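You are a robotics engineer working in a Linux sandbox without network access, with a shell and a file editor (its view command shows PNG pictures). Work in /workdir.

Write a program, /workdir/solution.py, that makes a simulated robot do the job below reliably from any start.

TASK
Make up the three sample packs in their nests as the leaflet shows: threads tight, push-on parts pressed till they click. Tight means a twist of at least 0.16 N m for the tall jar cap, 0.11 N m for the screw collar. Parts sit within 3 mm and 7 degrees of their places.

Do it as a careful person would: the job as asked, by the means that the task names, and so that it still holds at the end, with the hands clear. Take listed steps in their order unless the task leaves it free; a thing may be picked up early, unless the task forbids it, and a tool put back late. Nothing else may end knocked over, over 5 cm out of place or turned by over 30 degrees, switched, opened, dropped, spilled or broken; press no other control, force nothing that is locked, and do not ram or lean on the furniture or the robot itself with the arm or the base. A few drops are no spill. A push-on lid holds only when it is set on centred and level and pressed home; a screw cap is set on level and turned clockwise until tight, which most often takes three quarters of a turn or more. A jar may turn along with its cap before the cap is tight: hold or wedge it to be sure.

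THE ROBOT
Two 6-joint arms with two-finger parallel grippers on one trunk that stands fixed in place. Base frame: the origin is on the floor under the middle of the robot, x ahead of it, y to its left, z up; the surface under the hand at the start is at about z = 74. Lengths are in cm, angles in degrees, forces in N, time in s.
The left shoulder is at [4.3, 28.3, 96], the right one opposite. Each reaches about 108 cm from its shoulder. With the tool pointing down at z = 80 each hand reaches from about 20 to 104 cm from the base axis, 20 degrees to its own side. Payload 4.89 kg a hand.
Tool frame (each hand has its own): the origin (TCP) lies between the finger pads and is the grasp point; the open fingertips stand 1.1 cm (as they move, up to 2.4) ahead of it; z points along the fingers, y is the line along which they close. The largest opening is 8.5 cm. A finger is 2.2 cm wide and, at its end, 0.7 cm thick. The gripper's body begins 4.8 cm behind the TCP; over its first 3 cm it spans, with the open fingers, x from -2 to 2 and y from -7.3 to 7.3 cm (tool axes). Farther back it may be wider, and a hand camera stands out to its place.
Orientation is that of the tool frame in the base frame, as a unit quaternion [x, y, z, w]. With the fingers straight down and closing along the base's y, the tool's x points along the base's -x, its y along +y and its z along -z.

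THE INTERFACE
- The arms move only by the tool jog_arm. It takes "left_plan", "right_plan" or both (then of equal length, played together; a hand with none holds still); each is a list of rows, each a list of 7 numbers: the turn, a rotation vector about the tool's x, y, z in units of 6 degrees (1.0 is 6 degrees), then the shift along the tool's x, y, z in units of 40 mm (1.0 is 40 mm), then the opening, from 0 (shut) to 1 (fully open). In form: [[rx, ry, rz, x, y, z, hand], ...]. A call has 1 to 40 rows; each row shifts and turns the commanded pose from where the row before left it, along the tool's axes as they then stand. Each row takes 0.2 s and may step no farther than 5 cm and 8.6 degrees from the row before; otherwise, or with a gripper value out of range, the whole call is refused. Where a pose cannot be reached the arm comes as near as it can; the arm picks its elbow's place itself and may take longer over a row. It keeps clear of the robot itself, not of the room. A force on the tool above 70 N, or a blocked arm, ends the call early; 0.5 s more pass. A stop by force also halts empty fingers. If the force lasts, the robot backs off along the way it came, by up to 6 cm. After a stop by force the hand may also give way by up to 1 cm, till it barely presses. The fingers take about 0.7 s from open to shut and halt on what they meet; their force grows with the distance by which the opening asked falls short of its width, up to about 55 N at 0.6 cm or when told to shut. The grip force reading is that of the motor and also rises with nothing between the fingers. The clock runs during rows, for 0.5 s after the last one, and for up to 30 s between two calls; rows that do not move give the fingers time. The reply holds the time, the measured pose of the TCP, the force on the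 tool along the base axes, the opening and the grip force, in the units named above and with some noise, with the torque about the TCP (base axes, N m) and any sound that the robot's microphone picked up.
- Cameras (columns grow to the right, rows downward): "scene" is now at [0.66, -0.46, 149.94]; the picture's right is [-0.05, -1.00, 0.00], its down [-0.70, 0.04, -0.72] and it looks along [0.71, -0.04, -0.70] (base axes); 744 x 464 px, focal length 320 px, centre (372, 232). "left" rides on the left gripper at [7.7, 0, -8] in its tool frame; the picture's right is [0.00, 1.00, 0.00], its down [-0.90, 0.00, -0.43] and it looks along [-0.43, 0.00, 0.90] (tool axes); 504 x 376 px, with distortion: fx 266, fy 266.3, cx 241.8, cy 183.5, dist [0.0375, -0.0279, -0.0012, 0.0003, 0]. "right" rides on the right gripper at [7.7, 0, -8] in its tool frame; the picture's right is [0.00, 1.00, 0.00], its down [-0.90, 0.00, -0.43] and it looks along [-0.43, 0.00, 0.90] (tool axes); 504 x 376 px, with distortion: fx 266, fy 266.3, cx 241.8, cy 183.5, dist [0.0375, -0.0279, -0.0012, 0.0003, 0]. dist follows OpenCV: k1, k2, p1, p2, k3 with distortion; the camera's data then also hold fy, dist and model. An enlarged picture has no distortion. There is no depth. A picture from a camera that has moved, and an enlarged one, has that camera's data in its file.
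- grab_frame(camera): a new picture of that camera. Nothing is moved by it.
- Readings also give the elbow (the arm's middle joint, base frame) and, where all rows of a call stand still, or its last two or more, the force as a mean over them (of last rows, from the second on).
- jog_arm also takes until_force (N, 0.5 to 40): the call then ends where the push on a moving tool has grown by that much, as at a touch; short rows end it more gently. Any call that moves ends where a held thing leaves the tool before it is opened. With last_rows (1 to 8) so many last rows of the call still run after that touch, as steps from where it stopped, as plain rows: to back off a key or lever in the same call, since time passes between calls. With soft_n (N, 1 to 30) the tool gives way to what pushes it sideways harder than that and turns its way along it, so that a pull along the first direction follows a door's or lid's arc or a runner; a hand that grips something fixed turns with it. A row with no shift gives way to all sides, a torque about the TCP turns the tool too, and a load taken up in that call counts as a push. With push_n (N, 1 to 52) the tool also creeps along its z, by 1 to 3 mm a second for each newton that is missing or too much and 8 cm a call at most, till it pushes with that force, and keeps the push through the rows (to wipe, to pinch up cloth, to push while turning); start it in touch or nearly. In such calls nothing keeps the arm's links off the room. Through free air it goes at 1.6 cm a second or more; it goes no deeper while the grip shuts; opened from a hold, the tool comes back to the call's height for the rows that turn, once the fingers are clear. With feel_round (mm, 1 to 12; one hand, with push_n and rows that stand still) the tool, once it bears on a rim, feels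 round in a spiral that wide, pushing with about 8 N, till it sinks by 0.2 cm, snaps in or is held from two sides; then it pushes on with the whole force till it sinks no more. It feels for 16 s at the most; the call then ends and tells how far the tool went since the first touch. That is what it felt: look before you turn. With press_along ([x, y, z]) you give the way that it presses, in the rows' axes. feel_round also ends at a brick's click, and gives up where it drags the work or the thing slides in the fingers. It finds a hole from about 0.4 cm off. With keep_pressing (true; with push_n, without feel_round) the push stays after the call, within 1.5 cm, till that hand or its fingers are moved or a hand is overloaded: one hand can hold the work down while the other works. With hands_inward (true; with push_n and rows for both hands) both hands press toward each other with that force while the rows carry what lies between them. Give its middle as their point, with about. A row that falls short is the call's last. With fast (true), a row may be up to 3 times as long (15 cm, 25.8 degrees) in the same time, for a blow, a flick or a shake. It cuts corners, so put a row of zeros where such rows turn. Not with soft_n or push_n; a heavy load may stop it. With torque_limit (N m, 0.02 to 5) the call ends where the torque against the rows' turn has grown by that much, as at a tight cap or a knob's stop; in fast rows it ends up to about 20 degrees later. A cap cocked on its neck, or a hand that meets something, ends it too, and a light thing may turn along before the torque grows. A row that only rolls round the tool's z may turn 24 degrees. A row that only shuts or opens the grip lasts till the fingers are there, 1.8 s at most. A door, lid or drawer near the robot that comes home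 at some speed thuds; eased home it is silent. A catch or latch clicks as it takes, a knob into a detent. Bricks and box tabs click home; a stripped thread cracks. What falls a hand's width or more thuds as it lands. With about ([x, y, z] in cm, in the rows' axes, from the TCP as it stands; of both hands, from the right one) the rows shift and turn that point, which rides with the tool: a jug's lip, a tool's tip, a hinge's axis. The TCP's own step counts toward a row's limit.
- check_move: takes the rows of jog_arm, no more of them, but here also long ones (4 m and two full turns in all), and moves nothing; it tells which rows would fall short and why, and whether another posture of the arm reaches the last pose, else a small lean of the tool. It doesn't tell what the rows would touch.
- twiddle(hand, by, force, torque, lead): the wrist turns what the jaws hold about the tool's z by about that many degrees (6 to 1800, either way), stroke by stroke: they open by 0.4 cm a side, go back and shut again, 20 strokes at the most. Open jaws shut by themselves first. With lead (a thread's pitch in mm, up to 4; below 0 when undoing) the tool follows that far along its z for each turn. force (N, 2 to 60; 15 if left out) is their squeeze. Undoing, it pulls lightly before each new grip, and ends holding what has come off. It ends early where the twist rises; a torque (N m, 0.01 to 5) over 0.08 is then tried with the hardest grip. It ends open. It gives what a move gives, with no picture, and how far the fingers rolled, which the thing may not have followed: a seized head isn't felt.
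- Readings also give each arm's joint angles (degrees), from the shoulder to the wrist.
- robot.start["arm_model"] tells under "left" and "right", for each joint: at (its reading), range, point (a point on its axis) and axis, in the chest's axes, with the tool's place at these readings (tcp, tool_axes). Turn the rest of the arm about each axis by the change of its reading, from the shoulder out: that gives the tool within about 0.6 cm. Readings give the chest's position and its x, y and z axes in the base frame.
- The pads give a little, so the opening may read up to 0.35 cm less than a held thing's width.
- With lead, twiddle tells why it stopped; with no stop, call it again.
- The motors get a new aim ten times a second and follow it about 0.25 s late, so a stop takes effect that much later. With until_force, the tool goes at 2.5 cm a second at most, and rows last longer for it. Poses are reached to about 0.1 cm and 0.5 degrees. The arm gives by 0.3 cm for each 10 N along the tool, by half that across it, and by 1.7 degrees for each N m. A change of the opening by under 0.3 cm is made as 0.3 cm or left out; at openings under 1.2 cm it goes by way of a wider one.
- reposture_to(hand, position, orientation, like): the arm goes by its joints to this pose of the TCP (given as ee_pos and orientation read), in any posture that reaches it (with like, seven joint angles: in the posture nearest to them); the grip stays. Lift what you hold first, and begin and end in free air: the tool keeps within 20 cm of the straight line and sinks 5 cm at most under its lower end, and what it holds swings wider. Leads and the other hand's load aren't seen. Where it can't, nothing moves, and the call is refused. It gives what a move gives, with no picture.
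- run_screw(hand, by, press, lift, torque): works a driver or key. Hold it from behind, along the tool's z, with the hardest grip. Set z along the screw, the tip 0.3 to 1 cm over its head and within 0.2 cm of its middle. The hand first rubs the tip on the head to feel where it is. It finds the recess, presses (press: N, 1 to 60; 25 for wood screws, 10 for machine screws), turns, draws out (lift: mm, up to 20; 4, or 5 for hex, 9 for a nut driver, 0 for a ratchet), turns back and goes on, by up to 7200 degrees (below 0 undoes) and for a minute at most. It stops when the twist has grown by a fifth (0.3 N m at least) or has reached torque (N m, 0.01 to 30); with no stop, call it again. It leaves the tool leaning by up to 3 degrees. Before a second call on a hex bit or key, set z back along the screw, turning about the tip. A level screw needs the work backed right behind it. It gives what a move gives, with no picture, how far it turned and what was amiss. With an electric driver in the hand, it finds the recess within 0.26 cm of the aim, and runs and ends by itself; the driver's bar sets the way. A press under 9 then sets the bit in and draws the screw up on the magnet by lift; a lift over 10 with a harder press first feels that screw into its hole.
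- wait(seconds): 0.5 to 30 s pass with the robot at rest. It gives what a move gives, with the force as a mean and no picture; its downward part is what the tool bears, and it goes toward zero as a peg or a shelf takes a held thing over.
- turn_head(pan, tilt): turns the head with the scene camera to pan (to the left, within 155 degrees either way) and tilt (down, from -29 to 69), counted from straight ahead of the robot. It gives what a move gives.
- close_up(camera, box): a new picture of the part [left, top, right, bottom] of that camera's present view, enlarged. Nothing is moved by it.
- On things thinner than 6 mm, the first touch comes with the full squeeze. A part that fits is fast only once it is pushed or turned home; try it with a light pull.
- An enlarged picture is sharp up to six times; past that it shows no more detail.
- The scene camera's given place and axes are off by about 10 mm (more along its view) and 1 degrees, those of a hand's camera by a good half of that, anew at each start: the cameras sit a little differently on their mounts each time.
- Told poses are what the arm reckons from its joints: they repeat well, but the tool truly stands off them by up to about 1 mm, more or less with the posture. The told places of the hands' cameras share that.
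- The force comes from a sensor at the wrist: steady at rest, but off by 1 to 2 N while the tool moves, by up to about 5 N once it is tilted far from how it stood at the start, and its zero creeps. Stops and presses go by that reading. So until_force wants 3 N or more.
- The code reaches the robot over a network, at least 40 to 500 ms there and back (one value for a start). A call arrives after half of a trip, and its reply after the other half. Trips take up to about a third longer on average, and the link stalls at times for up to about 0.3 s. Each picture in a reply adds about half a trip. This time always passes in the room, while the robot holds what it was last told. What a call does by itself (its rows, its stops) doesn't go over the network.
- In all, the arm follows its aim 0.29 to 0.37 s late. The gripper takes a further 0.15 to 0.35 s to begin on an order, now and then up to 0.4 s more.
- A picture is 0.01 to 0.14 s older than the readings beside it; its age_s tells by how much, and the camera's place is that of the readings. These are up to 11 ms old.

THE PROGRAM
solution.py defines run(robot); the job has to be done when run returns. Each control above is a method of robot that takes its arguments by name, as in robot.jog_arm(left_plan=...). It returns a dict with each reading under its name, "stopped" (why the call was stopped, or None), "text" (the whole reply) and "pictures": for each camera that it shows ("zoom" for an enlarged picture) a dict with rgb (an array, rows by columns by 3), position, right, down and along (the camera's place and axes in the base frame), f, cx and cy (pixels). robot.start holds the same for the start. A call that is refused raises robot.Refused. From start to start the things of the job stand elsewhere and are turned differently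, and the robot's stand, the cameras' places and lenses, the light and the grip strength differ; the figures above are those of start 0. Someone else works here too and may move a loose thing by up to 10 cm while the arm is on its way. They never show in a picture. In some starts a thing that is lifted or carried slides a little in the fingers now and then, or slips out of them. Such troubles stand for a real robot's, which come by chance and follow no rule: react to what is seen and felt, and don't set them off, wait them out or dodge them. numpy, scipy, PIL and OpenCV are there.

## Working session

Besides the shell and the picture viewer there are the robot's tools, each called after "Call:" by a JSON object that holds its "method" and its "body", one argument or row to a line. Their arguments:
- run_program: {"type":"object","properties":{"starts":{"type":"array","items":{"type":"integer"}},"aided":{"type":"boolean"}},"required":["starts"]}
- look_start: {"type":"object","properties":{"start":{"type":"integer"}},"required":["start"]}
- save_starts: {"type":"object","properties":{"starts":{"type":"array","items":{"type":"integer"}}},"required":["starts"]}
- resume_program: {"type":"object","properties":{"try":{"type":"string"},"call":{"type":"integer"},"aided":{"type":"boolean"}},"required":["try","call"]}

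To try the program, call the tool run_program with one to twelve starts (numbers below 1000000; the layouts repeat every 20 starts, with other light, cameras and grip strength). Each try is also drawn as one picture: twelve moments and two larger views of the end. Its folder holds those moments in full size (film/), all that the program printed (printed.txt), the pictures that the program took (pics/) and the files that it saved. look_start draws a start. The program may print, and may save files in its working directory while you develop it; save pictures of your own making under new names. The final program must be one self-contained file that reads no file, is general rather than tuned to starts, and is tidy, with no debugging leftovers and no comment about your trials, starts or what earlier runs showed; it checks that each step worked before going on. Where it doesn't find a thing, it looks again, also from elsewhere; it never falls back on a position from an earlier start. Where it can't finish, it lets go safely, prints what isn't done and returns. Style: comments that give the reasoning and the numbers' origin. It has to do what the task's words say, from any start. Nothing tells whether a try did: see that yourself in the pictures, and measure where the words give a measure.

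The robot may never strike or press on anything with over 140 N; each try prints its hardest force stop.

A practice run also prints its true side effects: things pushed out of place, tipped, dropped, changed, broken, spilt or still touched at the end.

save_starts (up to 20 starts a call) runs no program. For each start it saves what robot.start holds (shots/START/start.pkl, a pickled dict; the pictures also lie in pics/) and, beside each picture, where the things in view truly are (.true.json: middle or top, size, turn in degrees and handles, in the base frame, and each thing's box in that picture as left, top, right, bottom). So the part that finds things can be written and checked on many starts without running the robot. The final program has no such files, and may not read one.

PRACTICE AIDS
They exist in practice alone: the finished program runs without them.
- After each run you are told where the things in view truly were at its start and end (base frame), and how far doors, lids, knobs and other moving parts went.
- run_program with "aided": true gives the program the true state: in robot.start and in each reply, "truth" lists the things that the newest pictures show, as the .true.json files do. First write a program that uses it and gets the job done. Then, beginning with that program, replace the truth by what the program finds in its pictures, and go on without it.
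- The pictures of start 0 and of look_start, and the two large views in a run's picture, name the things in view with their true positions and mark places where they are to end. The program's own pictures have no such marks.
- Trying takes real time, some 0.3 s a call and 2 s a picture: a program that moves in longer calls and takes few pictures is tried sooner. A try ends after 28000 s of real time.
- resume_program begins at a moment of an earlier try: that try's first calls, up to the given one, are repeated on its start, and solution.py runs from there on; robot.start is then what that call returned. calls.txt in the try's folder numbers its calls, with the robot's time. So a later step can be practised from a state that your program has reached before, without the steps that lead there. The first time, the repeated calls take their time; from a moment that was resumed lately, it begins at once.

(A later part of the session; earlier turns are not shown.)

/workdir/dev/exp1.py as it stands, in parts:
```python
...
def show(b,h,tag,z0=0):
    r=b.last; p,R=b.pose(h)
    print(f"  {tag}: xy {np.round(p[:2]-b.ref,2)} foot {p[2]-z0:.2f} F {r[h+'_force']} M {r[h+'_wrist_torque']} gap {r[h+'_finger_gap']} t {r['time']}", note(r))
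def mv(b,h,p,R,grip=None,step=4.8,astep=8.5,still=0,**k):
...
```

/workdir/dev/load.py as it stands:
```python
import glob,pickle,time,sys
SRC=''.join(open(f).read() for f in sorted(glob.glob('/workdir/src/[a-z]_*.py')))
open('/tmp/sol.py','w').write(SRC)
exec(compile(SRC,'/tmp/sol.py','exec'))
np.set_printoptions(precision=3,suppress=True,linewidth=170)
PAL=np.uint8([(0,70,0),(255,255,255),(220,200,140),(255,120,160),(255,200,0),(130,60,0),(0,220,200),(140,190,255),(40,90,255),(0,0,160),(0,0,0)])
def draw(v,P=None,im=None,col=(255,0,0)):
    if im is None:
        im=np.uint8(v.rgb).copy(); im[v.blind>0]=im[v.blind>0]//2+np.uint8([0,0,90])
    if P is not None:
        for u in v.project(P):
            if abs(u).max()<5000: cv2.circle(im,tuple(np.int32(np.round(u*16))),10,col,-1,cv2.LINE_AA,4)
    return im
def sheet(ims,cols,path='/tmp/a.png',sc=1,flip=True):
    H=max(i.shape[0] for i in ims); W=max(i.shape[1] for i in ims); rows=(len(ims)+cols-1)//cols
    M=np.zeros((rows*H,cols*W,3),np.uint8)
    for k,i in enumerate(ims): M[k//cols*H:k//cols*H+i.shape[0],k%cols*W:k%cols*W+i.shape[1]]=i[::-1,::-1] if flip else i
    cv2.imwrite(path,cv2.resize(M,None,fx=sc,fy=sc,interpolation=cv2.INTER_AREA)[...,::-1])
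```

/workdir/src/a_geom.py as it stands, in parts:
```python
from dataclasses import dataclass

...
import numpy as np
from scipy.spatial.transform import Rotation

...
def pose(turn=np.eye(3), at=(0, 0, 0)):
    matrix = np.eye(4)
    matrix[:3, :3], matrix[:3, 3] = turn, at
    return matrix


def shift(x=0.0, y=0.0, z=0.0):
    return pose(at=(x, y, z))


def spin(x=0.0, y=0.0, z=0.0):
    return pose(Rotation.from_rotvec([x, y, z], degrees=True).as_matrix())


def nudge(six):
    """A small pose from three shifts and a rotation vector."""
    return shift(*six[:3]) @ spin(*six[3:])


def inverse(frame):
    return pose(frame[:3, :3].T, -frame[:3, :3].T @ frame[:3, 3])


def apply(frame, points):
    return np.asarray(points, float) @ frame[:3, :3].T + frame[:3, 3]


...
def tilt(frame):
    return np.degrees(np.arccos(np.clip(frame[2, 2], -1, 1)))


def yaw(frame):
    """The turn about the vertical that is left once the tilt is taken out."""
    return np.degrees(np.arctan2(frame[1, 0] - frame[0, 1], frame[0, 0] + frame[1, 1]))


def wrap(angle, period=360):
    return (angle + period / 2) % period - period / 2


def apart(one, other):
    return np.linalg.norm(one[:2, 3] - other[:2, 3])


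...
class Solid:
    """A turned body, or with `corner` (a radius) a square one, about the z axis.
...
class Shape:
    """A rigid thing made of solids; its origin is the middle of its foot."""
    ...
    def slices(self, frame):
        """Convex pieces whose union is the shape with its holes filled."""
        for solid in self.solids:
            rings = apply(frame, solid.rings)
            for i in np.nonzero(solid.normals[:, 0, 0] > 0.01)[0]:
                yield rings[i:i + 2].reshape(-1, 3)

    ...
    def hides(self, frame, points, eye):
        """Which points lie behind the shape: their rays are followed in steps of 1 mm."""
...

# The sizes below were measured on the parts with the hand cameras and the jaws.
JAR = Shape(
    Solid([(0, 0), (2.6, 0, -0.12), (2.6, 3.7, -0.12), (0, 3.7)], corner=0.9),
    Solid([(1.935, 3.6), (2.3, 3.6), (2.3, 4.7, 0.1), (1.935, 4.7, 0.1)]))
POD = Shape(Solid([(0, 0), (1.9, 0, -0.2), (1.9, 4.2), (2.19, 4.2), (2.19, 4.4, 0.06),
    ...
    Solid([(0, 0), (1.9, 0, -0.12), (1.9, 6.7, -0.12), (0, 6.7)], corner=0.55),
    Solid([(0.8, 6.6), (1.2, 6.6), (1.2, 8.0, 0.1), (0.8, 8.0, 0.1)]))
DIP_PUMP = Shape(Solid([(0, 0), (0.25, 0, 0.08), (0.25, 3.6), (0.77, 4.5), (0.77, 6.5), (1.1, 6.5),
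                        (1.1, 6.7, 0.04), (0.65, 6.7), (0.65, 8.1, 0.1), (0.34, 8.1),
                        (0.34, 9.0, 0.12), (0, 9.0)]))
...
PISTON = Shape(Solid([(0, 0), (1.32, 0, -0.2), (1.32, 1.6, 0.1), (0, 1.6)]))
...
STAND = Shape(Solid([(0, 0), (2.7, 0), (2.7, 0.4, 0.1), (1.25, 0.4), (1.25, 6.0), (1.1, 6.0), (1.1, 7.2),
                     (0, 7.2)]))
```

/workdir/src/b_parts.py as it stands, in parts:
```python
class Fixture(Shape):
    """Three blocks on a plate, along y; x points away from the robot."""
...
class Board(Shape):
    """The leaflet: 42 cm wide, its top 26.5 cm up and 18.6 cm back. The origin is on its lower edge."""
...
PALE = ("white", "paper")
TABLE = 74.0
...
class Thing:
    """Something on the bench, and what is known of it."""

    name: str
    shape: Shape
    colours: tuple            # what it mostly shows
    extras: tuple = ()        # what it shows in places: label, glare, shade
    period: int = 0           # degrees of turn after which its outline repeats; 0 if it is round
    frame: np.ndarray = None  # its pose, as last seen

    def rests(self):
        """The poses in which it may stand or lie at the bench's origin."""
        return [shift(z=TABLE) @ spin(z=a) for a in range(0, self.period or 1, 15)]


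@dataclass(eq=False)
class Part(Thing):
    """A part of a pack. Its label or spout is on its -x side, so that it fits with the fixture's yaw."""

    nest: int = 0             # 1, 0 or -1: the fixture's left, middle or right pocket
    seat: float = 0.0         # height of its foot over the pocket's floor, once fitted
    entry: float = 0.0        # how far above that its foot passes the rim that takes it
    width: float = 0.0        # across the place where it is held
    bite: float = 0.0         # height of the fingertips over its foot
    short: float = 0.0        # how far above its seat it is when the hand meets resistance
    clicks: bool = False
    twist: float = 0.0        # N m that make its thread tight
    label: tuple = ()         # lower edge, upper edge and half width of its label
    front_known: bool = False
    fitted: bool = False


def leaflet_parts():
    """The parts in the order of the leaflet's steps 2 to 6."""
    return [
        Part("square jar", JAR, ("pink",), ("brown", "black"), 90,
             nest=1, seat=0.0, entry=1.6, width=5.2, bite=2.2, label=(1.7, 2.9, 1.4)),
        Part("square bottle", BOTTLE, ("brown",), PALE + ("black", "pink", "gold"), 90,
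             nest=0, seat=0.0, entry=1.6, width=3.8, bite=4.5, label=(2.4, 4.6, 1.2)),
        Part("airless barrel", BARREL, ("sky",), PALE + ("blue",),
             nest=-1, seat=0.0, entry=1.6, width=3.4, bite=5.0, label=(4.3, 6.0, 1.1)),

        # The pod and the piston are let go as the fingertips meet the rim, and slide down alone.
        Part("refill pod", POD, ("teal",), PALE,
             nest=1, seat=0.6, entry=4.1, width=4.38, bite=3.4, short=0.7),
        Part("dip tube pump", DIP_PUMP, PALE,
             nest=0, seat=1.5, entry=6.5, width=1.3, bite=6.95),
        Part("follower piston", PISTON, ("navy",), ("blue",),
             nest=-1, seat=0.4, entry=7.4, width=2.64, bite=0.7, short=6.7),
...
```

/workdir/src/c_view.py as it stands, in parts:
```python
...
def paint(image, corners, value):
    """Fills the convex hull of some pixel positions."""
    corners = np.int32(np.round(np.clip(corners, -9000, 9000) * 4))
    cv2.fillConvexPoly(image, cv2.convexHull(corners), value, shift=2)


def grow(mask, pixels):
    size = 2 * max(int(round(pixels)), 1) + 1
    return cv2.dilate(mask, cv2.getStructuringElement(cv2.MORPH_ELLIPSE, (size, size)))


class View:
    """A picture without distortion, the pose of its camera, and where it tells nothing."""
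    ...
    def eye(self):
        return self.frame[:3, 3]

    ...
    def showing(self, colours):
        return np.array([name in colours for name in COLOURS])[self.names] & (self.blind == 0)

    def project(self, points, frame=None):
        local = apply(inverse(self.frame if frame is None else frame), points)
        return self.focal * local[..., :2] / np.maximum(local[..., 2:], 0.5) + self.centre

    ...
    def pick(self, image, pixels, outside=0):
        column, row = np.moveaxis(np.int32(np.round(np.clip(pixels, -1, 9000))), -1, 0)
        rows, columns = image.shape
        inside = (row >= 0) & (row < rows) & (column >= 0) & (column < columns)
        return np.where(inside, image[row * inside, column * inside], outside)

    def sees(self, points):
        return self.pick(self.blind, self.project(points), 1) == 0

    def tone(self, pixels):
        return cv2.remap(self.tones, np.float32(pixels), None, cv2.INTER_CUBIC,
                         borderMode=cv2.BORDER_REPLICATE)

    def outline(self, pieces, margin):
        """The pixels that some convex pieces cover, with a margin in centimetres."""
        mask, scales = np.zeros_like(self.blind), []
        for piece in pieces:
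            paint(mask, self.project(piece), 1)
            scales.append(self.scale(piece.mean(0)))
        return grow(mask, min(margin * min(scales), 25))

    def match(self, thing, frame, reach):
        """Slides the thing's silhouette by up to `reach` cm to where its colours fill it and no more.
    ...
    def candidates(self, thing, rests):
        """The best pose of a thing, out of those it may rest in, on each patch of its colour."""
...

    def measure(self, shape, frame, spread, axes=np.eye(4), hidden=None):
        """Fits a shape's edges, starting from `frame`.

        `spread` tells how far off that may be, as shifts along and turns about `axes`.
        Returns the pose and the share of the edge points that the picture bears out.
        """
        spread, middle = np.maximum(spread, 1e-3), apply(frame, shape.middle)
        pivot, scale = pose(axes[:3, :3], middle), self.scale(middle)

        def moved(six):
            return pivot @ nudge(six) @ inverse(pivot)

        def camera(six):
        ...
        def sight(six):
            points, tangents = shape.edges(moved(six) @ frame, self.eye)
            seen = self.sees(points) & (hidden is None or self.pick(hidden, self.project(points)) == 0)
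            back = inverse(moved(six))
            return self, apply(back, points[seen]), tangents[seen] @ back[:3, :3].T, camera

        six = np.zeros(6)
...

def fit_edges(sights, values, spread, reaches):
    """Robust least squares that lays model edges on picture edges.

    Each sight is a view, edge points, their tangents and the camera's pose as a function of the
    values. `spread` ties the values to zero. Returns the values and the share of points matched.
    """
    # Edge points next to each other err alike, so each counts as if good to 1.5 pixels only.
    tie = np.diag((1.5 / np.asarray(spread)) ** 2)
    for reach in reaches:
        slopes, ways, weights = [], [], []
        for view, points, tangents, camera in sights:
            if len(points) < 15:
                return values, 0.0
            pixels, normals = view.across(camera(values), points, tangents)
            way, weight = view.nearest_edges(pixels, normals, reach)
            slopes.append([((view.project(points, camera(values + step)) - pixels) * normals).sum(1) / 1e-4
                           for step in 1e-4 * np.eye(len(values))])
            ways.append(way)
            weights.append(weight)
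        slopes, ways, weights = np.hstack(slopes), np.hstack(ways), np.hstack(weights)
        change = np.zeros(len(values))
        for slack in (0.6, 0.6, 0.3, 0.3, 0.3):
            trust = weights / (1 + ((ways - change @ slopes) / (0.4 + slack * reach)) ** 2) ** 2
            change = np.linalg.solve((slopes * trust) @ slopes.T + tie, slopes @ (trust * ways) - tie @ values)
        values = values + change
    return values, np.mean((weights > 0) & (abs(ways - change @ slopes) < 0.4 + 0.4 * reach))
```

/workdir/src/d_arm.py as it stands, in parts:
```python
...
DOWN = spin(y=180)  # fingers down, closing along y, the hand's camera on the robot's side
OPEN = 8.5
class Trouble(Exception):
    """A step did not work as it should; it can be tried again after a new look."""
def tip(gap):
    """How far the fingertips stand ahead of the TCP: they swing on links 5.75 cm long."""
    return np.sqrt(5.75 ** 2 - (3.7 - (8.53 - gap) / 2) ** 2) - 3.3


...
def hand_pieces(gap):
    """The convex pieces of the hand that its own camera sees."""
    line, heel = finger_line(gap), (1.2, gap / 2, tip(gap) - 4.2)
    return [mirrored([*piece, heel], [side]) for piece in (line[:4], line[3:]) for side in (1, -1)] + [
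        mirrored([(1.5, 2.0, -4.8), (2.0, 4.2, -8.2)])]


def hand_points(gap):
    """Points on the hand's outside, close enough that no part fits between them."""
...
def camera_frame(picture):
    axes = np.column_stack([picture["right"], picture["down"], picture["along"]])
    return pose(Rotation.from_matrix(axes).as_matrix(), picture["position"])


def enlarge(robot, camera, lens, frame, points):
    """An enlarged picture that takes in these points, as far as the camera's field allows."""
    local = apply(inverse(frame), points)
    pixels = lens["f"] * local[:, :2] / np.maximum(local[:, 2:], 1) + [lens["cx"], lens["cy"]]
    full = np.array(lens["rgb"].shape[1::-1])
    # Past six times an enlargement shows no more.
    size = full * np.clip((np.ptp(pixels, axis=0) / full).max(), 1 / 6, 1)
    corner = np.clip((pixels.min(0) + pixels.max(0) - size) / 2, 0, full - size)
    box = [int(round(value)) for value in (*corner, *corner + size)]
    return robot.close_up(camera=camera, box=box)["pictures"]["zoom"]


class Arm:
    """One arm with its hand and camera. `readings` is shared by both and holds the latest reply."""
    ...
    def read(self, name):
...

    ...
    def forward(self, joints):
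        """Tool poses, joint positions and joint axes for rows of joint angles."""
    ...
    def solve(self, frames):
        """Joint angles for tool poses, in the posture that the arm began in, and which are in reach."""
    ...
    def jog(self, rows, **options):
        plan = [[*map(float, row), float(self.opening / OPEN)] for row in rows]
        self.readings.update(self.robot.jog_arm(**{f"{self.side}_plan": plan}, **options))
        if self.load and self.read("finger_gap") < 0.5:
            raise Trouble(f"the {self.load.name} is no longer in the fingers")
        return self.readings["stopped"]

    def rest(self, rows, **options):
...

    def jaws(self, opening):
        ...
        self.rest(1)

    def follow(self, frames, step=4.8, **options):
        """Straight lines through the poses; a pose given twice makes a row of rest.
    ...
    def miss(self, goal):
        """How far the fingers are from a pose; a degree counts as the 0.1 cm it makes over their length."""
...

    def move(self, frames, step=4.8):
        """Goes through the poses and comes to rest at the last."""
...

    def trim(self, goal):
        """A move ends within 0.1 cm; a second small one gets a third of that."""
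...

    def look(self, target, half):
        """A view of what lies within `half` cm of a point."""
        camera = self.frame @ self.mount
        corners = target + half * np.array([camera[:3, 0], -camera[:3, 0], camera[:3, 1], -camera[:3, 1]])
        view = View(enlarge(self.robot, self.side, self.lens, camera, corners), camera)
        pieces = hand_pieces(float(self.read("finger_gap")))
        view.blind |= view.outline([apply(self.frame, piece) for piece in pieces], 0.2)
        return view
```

View /tmp/a.png

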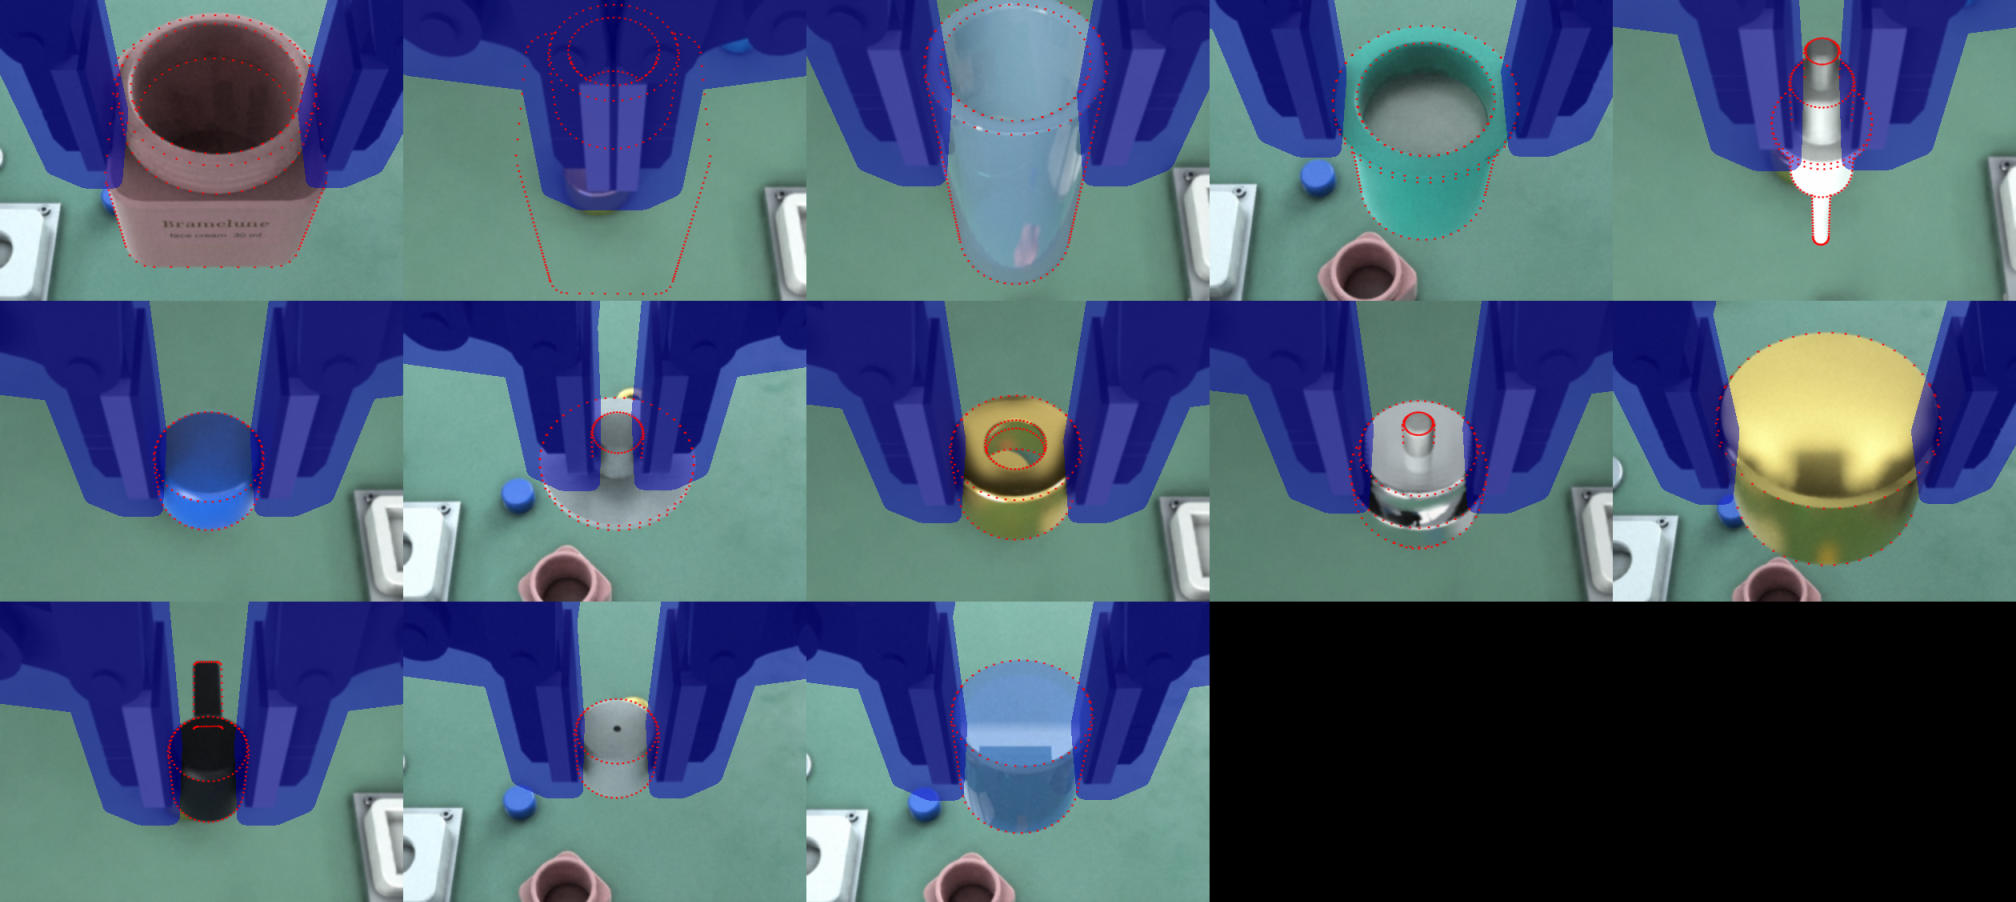

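```bash
cd /workdir/src; python3 - <<'E'
s=open('a_geom.py').read()
s=s.replace("Solid([(1.935, 3.6), (2.3, 3.6), (2.3","Solid([(1.935, 3.0), (2.3, 3.0), (2.3").replace("Solid([(0.8, 6.6), (1.2, 6.6), (1.2","Solid([(0.8, 6.0), (1.2, 6.0), (1.2")
s=s.replace('''

# The sizes below''','''

class Group:
    """Things that are measured as one, given by their poses on the bench."""

    def __init__(self, things, middle):
        self.things, self.middle = things, middle

    def edges(self, frame, eye):
        found = []
        for thing in self.things:
            points, tangents = thing.shape.edges(frame @ thing.frame, eye)
            hidden = [other.shape.hides(frame @ other.frame, points, eye)
                      for other in self.things if other is not thing]
            seen = ~np.any([np.zeros(len(points), bool)] + hidden, 0)
            found.append((points[seen], tangents[seen]))
        return tuple(map(np.vstack, zip(*found)))


# The sizes below''')
s+='''# The pump hangs in its stand with its foot 0.7 cm up; its head adds to the stand's outline.
HUNG = shift(z=0.7)
FULL_STAND = Shape(*STAND.solids, Solid([(0, 6.7), (0.65, 6.7), (0.65, 8.1), (0.34, 8.1), (0.34, 9.0), (0, 9.0)],
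                                        place=HUNG))
'''
open('a_geom.py','w').write(s)

s=open('b_parts.py').read()
s=s.replace('''    frame: np.ndarray = None  # its pose, as last seen

    def rests(self):
        """The poses in which it may stand or lie at the bench's origin."""
        return [shift(z=TABLE) @ spin(z=a) for a in range(0, self.period or 1, 15)]
''','''    frame: np.ndarray = None  # its pose, as last seen
    upset: bool = False       # it fell or was knocked, and may no longer be upright

    def rests(self):
        """The poses in which it may stand or lie over the bench's origin."""
        # It comes to rest at the tilts where its middle is lowest. Tilts about x leave a spout level.
        tilts = np.arange(-180, 180) if self.upset else np.zeros(1)
        drops = np.array([-apply(spin(x=a), self.shape.points - self.shape.middle)[:, 2].min() for a in tilts])
        steady = (drops <= np.roll(drops, 1)) & (drops <= np.roll(drops, -1))
        poses = []
        for angle, drop in zip(tilts[steady], drops[steady]):
            if angle <= 0 or self.period == 360:
                period = 360 if angle % 180 else self.period
                poses += [shift(z=TABLE + drop) @ spin(z=a) @ spin(x=angle) @ shift(*-self.shape.middle)
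                          for a in range(0, period or 1, 15)]
        return poses
''')
s=s.replace('''    fitted: bool = False

''','''    fitted: bool = False

    @property
    def girth(self):
        return 2 * self.shape.points[:, 1].max()

    def grip(self, turn, lean=0, back=0.0):
        """The tool's pose in the part's frame, and the width between the pads.

        A leaning hand holds the part where it is widest, or the pads' corners would meet that rim first.
        The held place lies 0.8 cm up the pads, less `back`.
        """
        height, width = self.bite + 0.8, self.width
        if lean:
            widest = self.shape.points[self.shape.points[:, 1] > self.girth / 2 - 0.01, 2]
            height, width = np.clip(height, widest.min(), widest.max()), self.girth
        return shift(z=height) @ spin(z=turn) @ spin(y=lean) @ DOWN @ shift(z=0.8 - back - tip(width)), width

''')
open('b_parts.py','w').write(s)

s=open('c_view.py').read()
s=s.replace("axes=np.eye(4), hidden=None):","axes=np.eye(4), behind=()):")
s=s.replace('''        `spread` tells how far off that may be, as shifts along and turns about `axes`.
''','''        `spread` tells how far off that may be, as shifts along and turns about `axes`;
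        `behind` lists things that may hide some of it.
''')
s=s.replace('''            seen = self.sees(points) & (hidden is None or self.pick(hidden, self.project(points)) == 0)
''','''            seen = self.sees(points)
            for thing in behind:
                seen &= ~thing.shape.hides(thing.frame, points, self.eye)
''')
s=s.replace('''

def fit_edges(''','''
    def side_points(self, part, azimuths, offsets, heights):
        """Points on a part's flank by height and place, and how squarely the camera faces each."""
        local = [[apply(spin(z=a), (-part.width / 2, y, z)) for a, y in zip(azimuths, offsets)] for z in heights]
        points = apply(part.frame, local)
        normals = np.array([part.frame[:3, :3] @ apply(spin(z=a), (-1, 0, 0)) for a in azimuths])
        rays = (self.eye - points) / np.linalg.norm(self.eye - points, axis=2, keepdims=True)
        return points, (rays * normals).sum(2) * self.sees(points)

    def label_on_face(self, part, azimuth):
        """Whether this face of a square part bears the label; None if it cannot be told from here."""
        low, high, half = part.label
        offsets = np.linspace(-half, half, 40)
        points, facing = self.side_points(part, [azimuth] * 40, offsets, np.linspace(low, high, 40))
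        if facing.min() < 0.25:
            return None
        if "paper" in part.extras:
            return self.pick(self.showing(PALE), self.project(points)).mean() > 0.4
        # The jar has only dark print. Its lines dip below the smooth shading of the face.
        rows = self.tone(self.project(points)).mean((1, 2))
        smooth = np.polyval(np.polyfit(np.arange(40), rows, 2), np.arange(40))
        return np.ptp(rows / smooth) > 0.025

    def label_on_round(self, part):
        """The azimuth of a round part's label and whether both of its edges showed, or None."""
        low, high, half = part.label
        azimuths = np.arange(360)
        points, facing = self.side_points(part, azimuths, 0 * azimuths, np.linspace(low + 0.2, high - 0.2, 12))
        known = facing.min(0) > 0.15
        pale = self.pick(self.showing(PALE), self.project(points)).mean(0)
        covers = abs(wrap(azimuths[:, None] - azimuths)) < np.degrees(2 * half / part.width)
        worth = covers @ (known * (pale - 0.45))
        best = np.flatnonzero(worth > worth.max() - 1e-6)
        middle = best[0] + wrap(best - best[0]).mean()
        # Glare makes streaks of a few degrees; 15 degrees of paper are the label.
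        if worth.max() < 15 * 0.45:
            return None
        return middle, known[abs(wrap(azimuths - middle)) < np.degrees(2 * half / part.width) + 4].all()


def fit_edges(''')
open('c_view.py','w').write(s)

s=open('d_arm.py').read()
a=s.index("    def look(self")
s=s[:a]+'''    def look(self, points, margin):
        """A view of these points and `margin` cm round them."""
        camera = self.frame @ self.mount
        around = margin * np.array([camera[:3, 0], -camera[:3, 0], camera[:3, 1], -camera[:3, 1]])
        points = (np.reshape(points, (-1, 1, 3)) + around).reshape(-1, 3)
        view = View(enlarge(self.robot, self.side, self.lens, camera, points), camera)
        pieces = hand_pieces(float(self.read("finger_gap")))
        view.blind |= view.outline([apply(self.frame, piece) for piece in pieces], 0.2)
        return view
'''
open('d_arm.py','w').write(s)
E
cat > e_bench.py <<'E'


# ---------------------------------------------------------------------------
# The bench: where things are, and where the hands may go
# ---------------------------------------------------------------------------


class Bench:
    # Maps cover x from 0 to 140 and y from -90 to 90, with x down the rows.
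    CELL, CORNER, CELLS = 0.25, np.array([0.0, -90.0]), (560, 720)

    def __init__(self):
        self.parts = leaflet_parts()
        self.fixture = Thing("fixture", Fixture(), PALE, ("sky", "black"))
        self.leaflet = Thing("leaflet", Board(), ("paper",), ("white",))
        self.stand = Thing("dip tube stand", FULL_STAND, PALE, ("sky",))
        self.dip_pump = next(part for part in self.parts if part.shape is DIP_PUMP)
        self.held = None
        self.mat = np.zeros(self.CELLS, np.uint8)
        self.ground = np.zeros(self.CELLS, np.float32)

    def cells(self, points):
        return (points[..., 1::-1] - self.CORNER[::-1]) / self.CELL

    def at(self, chart, points):
        column, row = np.moveaxis(np.int32(self.cells(points) + 0.5), -1, 0)
        return chart[np.clip(row, 0, self.CELLS[0] - 1), np.clip(column, 0, self.CELLS[1] - 1)]

    def seat(self, part):
        """The part's pose once it is fitted."""
        return self.fixture.frame @ shift(y=part.nest * Fixture.PITCH, z=Fixture.FLOOR + part.seat)

    def pack(self, part):
        return [other for other in self.parts if other.fitted and other.nest == part.nest]

    def hung(self, thing):
        return thing is self.dip_pump and self.stand.shape is FULL_STAND

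    def placed(self):
        """Everything whose place on the bench is known."""
        things = [self.fixture, self.leaflet, self.stand, *self.parts]
        return [thing for thing in things if thing.frame is not None and thing is not self.held]

    def on_fixture(self, thing):
        if thing.frame is None:
            return False
        x, y, z = apply(inverse(self.fixture.frame) @ thing.frame, thing.shape.middle)
        return abs(x) < 4.3 and abs(y) < 14.5 and apply(thing.frame, thing.shape.points)[:, 2].min() > TABLE + 0.5

    def read_layout(self, view):
        """Finds the fixture, the leaflet and the free mat in a view of the whole bench."""
        for thing in (self.fixture, self.leaflet):
            found = view.candidates(thing, [shift(z=TABLE) @ spin(z=a) for a in range(-40, 41, 2)])
            frame, score = max(found, key=lambda entry: entry[1], default=(None, 0))
            thing.frame = frame if score > 0.45 else None
        if self.fixture.frame is None:
            raise Trouble("the fixture is not in sight")
        rows, columns = np.indices(self.CELLS)
        pixels = view.project(np.dstack([rows * self.CELL, columns * self.CELL + self.CORNER[1], 0 * rows + TABLE]))
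        mat = np.uint8(view.pick(view.showing(("mat",)), pixels))
        count, patches, stats, _ = cv2.connectedComponentsWithStats(mat)
        paint(self.mat, np.argwhere(patches == 1 + stats[1:, cv2.CC_STAT_AREA].argmax())[:, ::-1], 1)
        # What hides the mat's rear part over more than a part's width is a bin (7.5 cm high),
        # unless it is the leaflet; the partition rises behind the mat.
        other = self.mat & ~mat & (rows * self.CELL > self.fixture.frame[0, 3])
        for thing in (self.fixture, self.leaflet):
            if thing.frame is not None:
                other &= ~view.pick(view.outline(thing.shape.slices(thing.frame), 2.0), pixels)
        bins = cv2.morphologyEx(np.uint8(other), cv2.MORPH_OPEN, np.ones((20, 36), np.uint8))
        self.ground = np.float32(grow(bins, 1 / self.CELL)) * (TABLE + 8)
        self.ground[np.nonzero(self.mat.any(1))[0].max() - int(3 / self.CELL):] = TABLE + 50

    def observe(self, views, wanted=None):
        """Updates the places of the loose things on the mat; returns those that were seen."""
        loose = [thing for thing in (self.stand, *self.parts)
                 if not (thing is self.held or self.hung(thing) or self.on_fixture(thing))]
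        found = []
        for view in views:
            # Pale parts cannot be told from the fixture or the leaflet behind them; others can.
            for thing in self.placed():
                if thing not in loose and not self.hung(thing):
                    pale = view.showing(PALE) if thing in (self.fixture, self.leaflet) else 1
                    view.blind |= view.outline(thing.shape.slices(thing.frame), 0.6) & pale
            for thing in loose:
                for frame, score in view.candidates(thing, thing.rests()):
                    found.append((score + self.likelihood(thing, frame, view, thing is wanted), thing, frame, view))
        seen = []
        for score, thing, frame, view in sorted(found, key=lambda entry: -entry[0]):
            # A label or the pod's cream looks like a small white part; the better match has it.
            beyond = view.eye + 1.5 * (apply(frame, [thing.shape.middle]) - view.eye)
            taken = any(other.shape.hides(other.frame, beyond, view.eye)[0] for other in seen)
            if score > 0.42 and thing not in seen and not taken:
                thing.frame = frame
                seen.append(thing)
        if self.hung(self.dip_pump) and self.stand in seen:
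            self.dip_pump.frame = self.stand.frame @ HUNG
            seen.append(self.dip_pump)
        return seen

    def likelihood(self, thing, frame, view, wanted):
        """What to add to a match's score for where it puts the thing."""
        spot = apply(frame, thing.shape.middle)
        if not self.at(self.mat, spot) or self.at(self.ground, spot):
            return -1
        if self.leaflet.frame is not None:
            # The leaflet's own drawings show the same parts.
            if view.pick(view.outline(self.leaflet.shape.slices(self.leaflet.frame), 0), view.project(frame[:3, 3])):
                return -1
        if thing.frame is None:
            return 0
        way = np.linalg.norm((spot - apply(thing.frame, thing.shape.middle))[:2])
        if way < 2.5 and not thing.upset:
            return 0.1
        # Someone may have moved it by 10 cm; what fell may have rolled anywhere.
        return -1 if way > 13 and not thing.upset else 0 if wanted else -0.3

    def heights(self, without=()):
        """The height of whatever stands on each cell of the bench."""
        chart = np.zeros(self.CELLS, np.float32)
        pieces = [piece for thing in self.placed() if thing not in without
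                  for piece in thing.shape.slices(thing.frame)]
        for piece in sorted(pieces, key=lambda piece: piece[:, 2].max()):
            paint(chart, self.cells(piece), float(piece[:, 2].max()))
        return np.maximum(chart, self.ground)

    def crowding(self, arm, frames, gap, without=(), lift=0.0):
        """A cost for each pose of the hand, endless where it is out of reach or touches something.

        The hand also has to reach `lift` cm above the pose. Returns the costs and the joint angles.
        """
        frames = np.array(frames)
        joints, reached = arm.solve(frames)
        if lift:
            reached &= arm.solve(shift(z=lift) @ frames)[1]
        points, chart = arm.outside(frames, joints, hand_points(gap)), self.heights(without)
        costs = np.where(reached & (points[..., 2].min(1) > TABLE + 0.15), 0, np.inf)
        for room, cost in ((1.5, 1), (0.9, 3), (0.4, np.inf)):
            near = self.at(grow(chart, room / self.CELL), points) + room / 2 > points[..., 2]
            costs[near.any(1)] += cost
        return costs, joints

    def route(self, arm, goal, points):
        """Poses from where the hand is to `goal`: up, across and down, no higher than it has to be.

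        If the straight way leads over the leaflet, one that bows towards the robot is taken.
        """
        start, end = arm.frame, arm.solve([goal])[0][0]
        chart = np.maximum(grow(self.heights(), 2.0 / self.CELL), TABLE)
        routes = []
        for bow in (0, 8, 16, 24):
            # Steps of 1.5 cm or 2.7 degrees; every third pose makes one row.
            count = 3 * int(max((apart(start, goal) + 2 * bow) / 4.5, abs(end - arm.joints)[3:].max() / 8.1) + 1)
            share = np.linspace(0, 1, count + 1)[:, None]
            frames = arm.forward(arm.joints + share * (end - arm.joints))[0]
            frames[:, :3, 3] = start[:3, 3] + share * (goal - start)[:3, 3] - 4 * share * (1 - share) * [bow, 0, 0]
            frames[0], frames[-1] = start, goal
            outside = arm.outside(frames, arm.solve(frames)[0], points)
            z = frames[:, 2, 3] + np.maximum((self.at(chart, outside) + 1.2 - outside[..., 2]).max(1), 0)
            z = (z - 1.0 * abs(np.arange(count + 1)[:, None] - np.arange(count + 1))).max(1)
            frames[:, 2, 3] = np.minimum(np.maximum.accumulate(z), np.maximum.accumulate(z[::-1])[::-1])
            if arm.solve(frames[1:])[1].all():
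                climb = max(z.max() - max(start[2, 3], goal[2, 3], TABLE + 18), 0)
                routes.append((3 * climb + bow, frames))
                if climb < 1:
                    break
        if not routes:
            raise Trouble(f"no clear way for the {arm.side} arm")
        frames = min(routes, key=lambda entry: entry[0])[1]
        # The arm lags its aim; a row of rest keeps it from cutting the corners.
        return [frames[0]] * 2 + list(frames[::3]) + [frames[-1], goal]

    def free_spots(self, arm, part, count):
        """Places on the mat near a part that the arm reaches with ease and where a hand has room."""
        free = np.uint8(self.heights([part]) == 0) & self.mat
        room = cv2.distanceTransform(free, cv2.DIST_L2, 3) * self.CELL
        spots = np.array([(x, y, TABLE) for x in range(36, 90, 3) for y in range(-60, 61, 3)], float)
        reach = np.linalg.norm((spots - arm.hinges[0])[:, :2], axis=1)
        costs = (np.linalg.norm((spots - part.frame[:3, 3])[:, :2], axis=1)
                 + 8 * np.maximum(9 - self.at(room, spots), 0) + 5 * np.maximum(abs(reach - 62) - 12, 0))
        chosen = []
        for _ in range(count):
            chosen.append(spots[costs.argmin()])
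            costs[np.linalg.norm(spots - chosen[-1], axis=1) < 8] = np.inf
        return chosen
E
cat > f_job.py <<'E'


# ---------------------------------------------------------------------------
# The job
# ---------------------------------------------------------------------------


@dataclass
class Plan:
    """How a part is taken, and where it goes: to its seat if `final`, else to a better spot on the mat."""

    grip: np.ndarray
    width: float
    opening: float
    goal: np.ndarray
    final: bool


class Job:
    def __init__(self, robot):
        self.robot, self.readings, self.bench = robot, dict(robot.start), Bench()
        self.arms = [Arm(robot, self.readings, side) for side in ("left", "right")]
        self.active = None
        self.scene_error = np.eye(4)

    # ----- moving about

    def travel(self, arm, goal, opening=None):
        """Takes the hand to a pose, clear of all that is known; the other arm makes room first."""
        if self.active not in (None, arm):
            self.park()
        self.active = arm
        points = [hand_points(float(arm.read("finger_gap"))), hand_points(opening or arm.opening)]
        if arm.load:
            points[1] = apply(arm.hold, arm.load.shape.points[::3])
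        route = self.bench.route(arm, goal, np.vstack(points))
        arm.opening = opening or arm.opening
        arm.move(route)

    @staticmethod
    def parking(arm):
        """Beside the bench's near corner: out of the other arm's way and of the head's view."""
        return shift(42, 54 * arm.sign, TABLE + 30) @ DOWN

    def park(self):
        if self.active:
            self.travel(self.active, self.parking(self.active), OPEN)
            self.active = None

    def aim(self, arm, target, turns, angle, distances):
        """Brings the hand's camera to look at a point, `angle` off the vertical.

        `turns` are the sides to look from (0 is the robot's); turns and distances come best first.
        """
        frames, costs = [], []
        for (i, turn), (j, distance), lean in product(enumerate(turns), enumerate(distances), (0, 10, 20)):
            # Leaning the fingers away from the robot gains reach.
            frame = spin(y=-lean) @ spin(z=turn) @ DOWN
            ray = apply(spin(z=turn) @ spin(y=-angle), (0, 0, -1))
            camera = frame @ arm.mount
            if camera[:3, 2] @ ray > np.cos(np.radians(25)):
                frames.append(shift(*target - distance * ray - camera[:3, 3]) @ frame)
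                costs.append(2 * i + j + lean / 8)
        costs = costs + 10 * self.bench.crowding(arm, frames, OPEN, lift=1.0)[0]
        if costs.min() >= 30:
            return False
        self.travel(arm, frames[costs.argmin()], OPEN)
        return True

    def arm_for(self, spot):
        """The arm whose shoulder is nearer."""
        return min(self.arms, key=lambda arm: np.linalg.norm((spot - arm.hinges[0])[:2]))

    # ----- finding things

    def scene_views(self):
        """The whole bench from the head, and six enlargements that overlap by more than a part."""
        lens = self.robot.grab_frame(camera="scene")["pictures"]["scene"]
        pictures = [lens]
        for x, y in product((50, 86), (42, 0, -42)):
            corners = np.array(list(product((x - 21, x + 21), (y - 25, y + 25), (TABLE, TABLE + 8))))
            pictures.append(enlarge(self.robot, "scene", lens, camera_frame(lens), corners))
        return pictures

    def read_scene(self, pictures, layout=False):
        views = [View(picture, self.scene_error @ camera_frame(picture)) for picture in pictures]
        if layout:
            self.bench.read_layout(views[0])
        return self.bench.observe(views[1:])

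    def survey(self):
        """Finds everything from the head, then puts all three cameras right on the fixture."""
        for arm in self.arms:
            arm.move([shift(z=TABLE + 30 - arm.frame[2, 3]) @ arm.frame, self.parking(arm)])
        for pan, head_tilt in ((0, 48), (10, 42), (-10, 54)):
            self.readings.update(self.robot.turn_head(pan=pan, tilt=head_tilt))
            pictures = self.scene_views()
            try:
                self.read_scene(pictures, layout=True)
                break
            except Trouble as trouble:
                print(f"looking again: {trouble}")
        else:
            raise Trouble("the fixture was not found")
        from_head = self.bench.fixture.frame
        for arm in self.arms[::-1]:
            self.calibrate(arm)
        # The head camera's error of a degree shifts the whole bench by some 2 cm.
        fixture = self.bench.fixture.frame
        self.scene_error = shift(*(fixture - from_head)[:2, 3])
        for thing in self.bench.placed():
            thing.frame = None
        self.read_scene(pictures, layout=True)
        self.bench.fixture.frame = fixture

    def calibrate(self, arm):
        """Finds how the camera truly sits on the hand, and the fixture's pose, from views all round it."""
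        fixture, views, poses = self.bench.fixture, [], []
        for turn, distance in ((0, 30), (-80, 22), (80, 22), (0, 20), (40, 26), (-40, 26)):
            middle = apply(fixture.frame, (0, 0, Fixture.TOP))
            if len(views) < 4 and self.aim(arm, middle, [turn, 0.8 * turn], 25, [distance, distance + 3]):
                view = arm.look(middle, 12)
                frame = view.match(fixture, fixture.frame, 4)[0]
                frame = view.measure(fixture.shape, frame, [0.4, 0.4, 0.5, 1, 1, 2])[0]
                frame, share = view.measure(fixture.shape, frame, [0.1, 0.1, 0.2, 0.7, 0.7, 0.5])
                if share > 0.55:
                    fixture.frame = shift(*frame[:2, 3], TABLE) @ spin(z=yaw(frame))
                    views.append(view)
                    poses.append(frame)
        if len(views) < 3:
            raise Trouble(f"the {arm.side} camera does not make out the fixture")

        # Nine unknowns: the camera's shift and turn on its mount, the fixture's x, y and yaw.
        def placed(values):
            return fixture.frame @ shift(*values[6:8]) @ spin(z=values[8])

        def camera(view):
            return lambda values: inverse(placed(values)) @ view.frame @ nudge(values[:6])

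        def misses(values):
            return np.ravel([view.project(points, camera(view)(values)) - view.project(apply(frame, points))
                             for view, frame in zip(views, poses)])

        points, tangents = fixture.shape.lines
        values = least_squares(misses, np.zeros(9)).x
        seen = [view.sees(apply(frame, points)) for view, frame in zip(views, poses)]
        sights = [(view, points[s], tangents[s], camera(view)) for view, s in zip(views, seen)]
        values, share = fit_edges(sights, values, [1.0] * 9, [4, 3, 2, 2])
        if share < 0.5:
            raise Trouble(f"the views of the {arm.side} camera do not agree")
        arm.mount, fixture.frame = arm.mount @ nudge(values[:6]), placed(values)

    def look_round(self, spot, part):
        """Looks down on the mat round a spot, wide enough for a part moved by 10 cm."""
        arm = self.arm_for(spot)
        if not self.aim(arm, spot, [0, 30, -30, 60, -60], 20, [26, 30, 22]):
            return False
        view = arm.look(spot, 16)
        sought = self.bench.stand if self.bench.hung(part) else part
        if part not in self.bench.observe([view], sought):
            return False
        part.frame, share = self.remeasure(view, part, 0.2, 8)
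        return share > 0.3

    def remeasure(self, view, part, way, turn):
        """A part's pose from its edges, given about how far off and turned it may be."""
        bench, lying = self.bench, tilt(part.frame) > 10
        spread = [way, way, 0.07, 0, 0, turn if part.period or lying else 0]
        behind = [bench.stand] if bench.hung(part) else []
        if bench.on_fixture(part):
            spread[2:5], behind = (way, 2, 2), [bench.fixture, *bench.pack(part)]
        elif lying:
            spread[2:5] = 0.1, 3, 3
        return view.measure(part.shape, part.frame, spread, behind=behind)

    def find(self, part):
        """Looks where the part was, then over the whole bench from the head, then patch by patch."""
        def look_there():
            return part.frame is not None and self.look_round(apply(part.frame, part.shape.middle), part)

        def forget():
            part.frame, part.upset, part.front_known = None, True, False
            if self.bench.hung(part):
                self.bench.stand.frame = None

        if self.bench.on_fixture(part) or look_there():
            return
        forget()
        self.park()
        self.read_scene(self.scene_views())
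        if look_there():
            return
        for y, x in product((12, 38, -12, -38), (45, 66, 87)):
            forget()
            if self.look_round(np.array([x, y, TABLE]), part) and look_there():
                return
        raise Trouble(f"the {part.name} is nowhere to be seen")

    def find_front(self, arm, part):
        """Looks at a container from several sides until its label shows, and turns its frame to it."""
        blank, facing = set(), yaw(part.frame)
        sides = wrap(facing, 90) + np.array([0, 90, -90, 180]) if part.period else np.array([0, 100, -100, 180])
        sides, closer = list(sides), False
        while sides:
            side = sides.pop(0)
            target = apply(part.frame, (0, 0, np.mean(part.label[:2])))
            if not self.aim(arm, target, side + np.array([0, 15, -15, 30, -30]), 38, [17, 19, 22, 25]):
                continue
            view = arm.look(apply(part.frame, part.shape.points), 1.0)
            frame, share = self.remeasure(view, part, 0.15, 3)
            if share < 0.4:
                raise Trouble(f"the {part.name} is not where it was")
            part.frame, front = frame, None
            if part.period:
                verdicts = {face: view.label_on_face(part, face) for face in (0, 90, 180, 270)}
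                blank |= {face for face, verdict in verdicts.items() if verdict is not None and not verdict}
                labelled = [face for face, verdict in verdicts.items() if verdict]
                # A side that the arm cannot get round to is the front if the other three are blank.
                if labelled or (len(blank) == 3 and not sides):
                    front = (labelled or list(set(verdicts) - blank))[0]
            elif label := view.label_on_round(part):
                front = label[0]
                if not label[1] and not closer:
                    sides, closer, part.front_known = [yaw(frame) + front], True, True
                    part.frame = frame @ spin(z=front)
                    continue
            if front is not None:
                part.frame, part.front_known = frame @ spin(z=front), True
                return
        if len(blank) == 3:
            part.frame = part.frame @ spin(z=({0, 90, 180, 270} - blank).pop())
        # With no label in sight it goes in as it is; in its pocket it can be seen from all sides.
        part.front_known = True

    # ----- taking and setting down

    def plan(self, arm, part):
        """Prefers a straight grip from above that also seats the part; else finds a stop on the way."""
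        bench, upright = self.bench, tilt(part.frame) < 20
        any_turn = range(0, 360, 15)
        turns = {0: any_turn, 90: (0, 90, 180, 270), 360: (0, 15, -15, 180, 165, -165)}[part.period]
        straight = [(turn, 0, back) for turn in turns for back in (0, 0.8)[:1 + (part.width == 5.2)]]
        leaning = [(turn, lean, back) for turn in turns for lean in range(-165, 181, 15) if lean
                   for back in (0, 0.3, 0.6)]
        keyed = part.label or part.period
        seats = [bench.seat(part) @ spin(z=turn) for turn in ([0] if keyed else any_turn)]
        plan = upright and self.best_plan(arm, part, straight, seats, True)
        if not plan and part is bench.dip_pump:
            # It cannot stand on its tube, and it needs no push: any grip will do.
            plan = self.best_plan(arm, part, leaning, seats[::2], True)
        elif not plan:
            # Half a turn over is too much for one grip: an upturned part is laid on its side first.
            tilts = (0, 20) if tilt(part.frame) < 115 else (60, 115)
            rests = [rest for rest in part.rests() if tilts[0] <= tilt(rest) < tilts[1]]
            rests = [spin(z=a) @ rests[0] for a in range(0, 360, 30)] if rests else []
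            goals = [shift(*spot[:2]) @ rest for spot in bench.free_spots(arm, part, 2) for rest in rests]
            plan = self.best_plan(arm, part, straight * upright + leaning, goals, False)
        if not plan:
            raise Trouble(f"no grip on the {part.name} is free and in reach")
        return plan

    def best_plan(self, arm, part, ways, goals, final):
        def slant(frames):
            return np.array([180 - tilt(frame) for frame in frames])

        grips = [(*part.grip(*way), way[2]) for way in ways]
        grips = [grip for grip in grips if slant([part.frame @ grip[0]])[0] < 55]
        if not grips or not goals:
            return None
        own = [part, self.bench.stand] if self.bench.hung(part) else [part, *self.bench.pack(part)]
        width, picks = max(grip[1] for grip in grips), np.array([part.frame @ grip[0] for grip in grips])
        # 0.8 cm of play on each side, or half that where the part stands close to others.
        for opening in (width + 1.6, width + 0.8):
            costs, joints = self.bench.crowding(arm, picks, opening, own, lift=4.0)
            costs += (slant(picks) / 25 + 8 * abs(picks[:, 2, 1]) + [2 * grip[2] for grip in grips]
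                      + abs(joints - arm.joints)[:, 5] / 300)
            pairs = [(i, goal) for i in np.argsort(costs)[:30] if costs[i] < np.inf for goal in goals
                     if slant([goal @ grips[i][0]])[0] < 55]
            if not pairs:
                continue
            chosen = [i for i, _ in pairs]
            puts = [shift(z=part.short * final) @ goal @ grips[i][0] for i, goal in pairs]
            lift = part.entry - part.short + 2 if final else 4.0
            totals, ends = self.bench.crowding(arm, puts, width + 1.0, own, lift)
            totals += costs[chosen] + slant(puts) / 25 + abs(ends - joints[chosen])[:, 5] / 200
            # The camera sees most from the robot's side, and the arm has most room there.
            totals += abs(ends[:, 5]) / 300
            if totals.min() < np.inf:
                i, goal = pairs[totals.argmin()]
                return Plan(grips[i][0], grips[i][1], opening, goal, final)
        return None

    def take(self, arm, part, plan):
        """Measures the part once more from just above, then lowers the fingers round it and shuts them."""
        def over(height):
            return shift(z=height) @ part.frame @ plan.grip

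        top = apply(part.frame, part.shape.points)[:, 2].max()
        clear = top + 1.0 - apply(over(0), hand_points(plan.opening))[:, 2].min()
        self.travel(arm, over(clear), plan.opening)
        view = arm.look(apply(part.frame, part.shape.points), 1.0)
        frame, share = self.remeasure(view, part, 0.15, 3)
        if share < 0.45:
            raise Trouble(f"the {part.name} is not where it was")
        part.frame = frame
        arm.move([over(clear - 0.5)], step=1.0)
        if arm.follow([over(0)], step=0.45, until_force=8) and arm.miss(over(0)) > 0.3:
            part.upset = True
            raise Trouble(f"the fingers met something beside the {part.name}")
        arm.trim(over(0))
        # Shutting pushes the part to the middle between the pads.
        hold = inverse(arm.frame) @ part.frame
        hold[1, 3] -= apply(hold, plan.grip[:3, 3] * [0, 0, 1] - [0, 0, 0])[1] * 0 + apply(hold, part.shape.middle)[1]
        arm.jaws(0)
        # The pads give: the opening reads up to 0.35 cm under the width.
        if not -0.45 < arm.read("finger_gap") - plan.width < 0.25:
            part.upset = True
            raise Trouble(f"the fingers did not shut on the {part.name}")
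        arm.load, arm.hold, self.bench.held = part, hold, part
        if self.bench.hung(part):
            self.bench.stand.shape = STAND

    def check_hold(self, arm, view):
        """Measures the part in the fingers; it may have slid along them or swung between them."""
        part, tool = arm.load, arm.frame
        turn = 1.0 if part.period else 0
        slid, share = view.measure(part.shape, tool @ arm.hold, [0.06, 0.03, 0.25, 0, 0.3, turn], tool)
        swung, better = view.measure(part.shape, tool @ arm.hold, [0.2, 0.03, 0.4, 0, 7, turn], tool)
        # A small part shows its tilt only to some 2 degrees, so a swing has to fit clearly better.
        if better > share + 0.15:
            slid, share = swung, better
        if share > 0.45:
            arm.hold = inverse(tool) @ slid
        return share > 0.45

    def release(self, arm):
        """Opens just enough to come free, and draws the fingers up past the part's top."""
        part = arm.load
        part.frame, arm.load, self.bench.held = arm.frame @ arm.hold, None, None
        arm.jaws(float(arm.read("finger_gap")) + 1.0)
        top = apply(part.frame, part.shape.points)[:, 2].max()
        rise = top + 1.0 - apply(arm.frame, hand_points(arm.opening))[:, 2].min()
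        goal = shift(z=max(rise, 1.0)) @ arm.frame
        # Coming off a pressed part can read as its loss and end the first call.
        if arm.follow([goal], step=1.5):
            arm.move([goal], step=1.5)

    def set_down(self, arm, goal):
        part = arm.load
        self.travel(arm, shift(z=1.5) @ goal @ inverse(arm.hold))
        self.check_hold(arm, arm.look(apply(arm.frame @ arm.hold, part.shape.points), 1.0))
        arm.move([shift(z=0.8) @ goal @ inverse(arm.hold)], step=1.0)
        arm.follow([shift(z=-0.4) @ goal @ inverse(arm.hold)], step=0.2, until_force=4)
        self.release(arm)
        part.upset = tilt(goal) > 10
        part.front_known = False

    # ----- fitting

    def line_up(self, arm, goal):
        """Measures the held part and its seat in one picture, so that the arm's own errors cancel."""
        part, bench = arm.load, self.bench
        mouth = apply(goal, (0, 0, part.entry))
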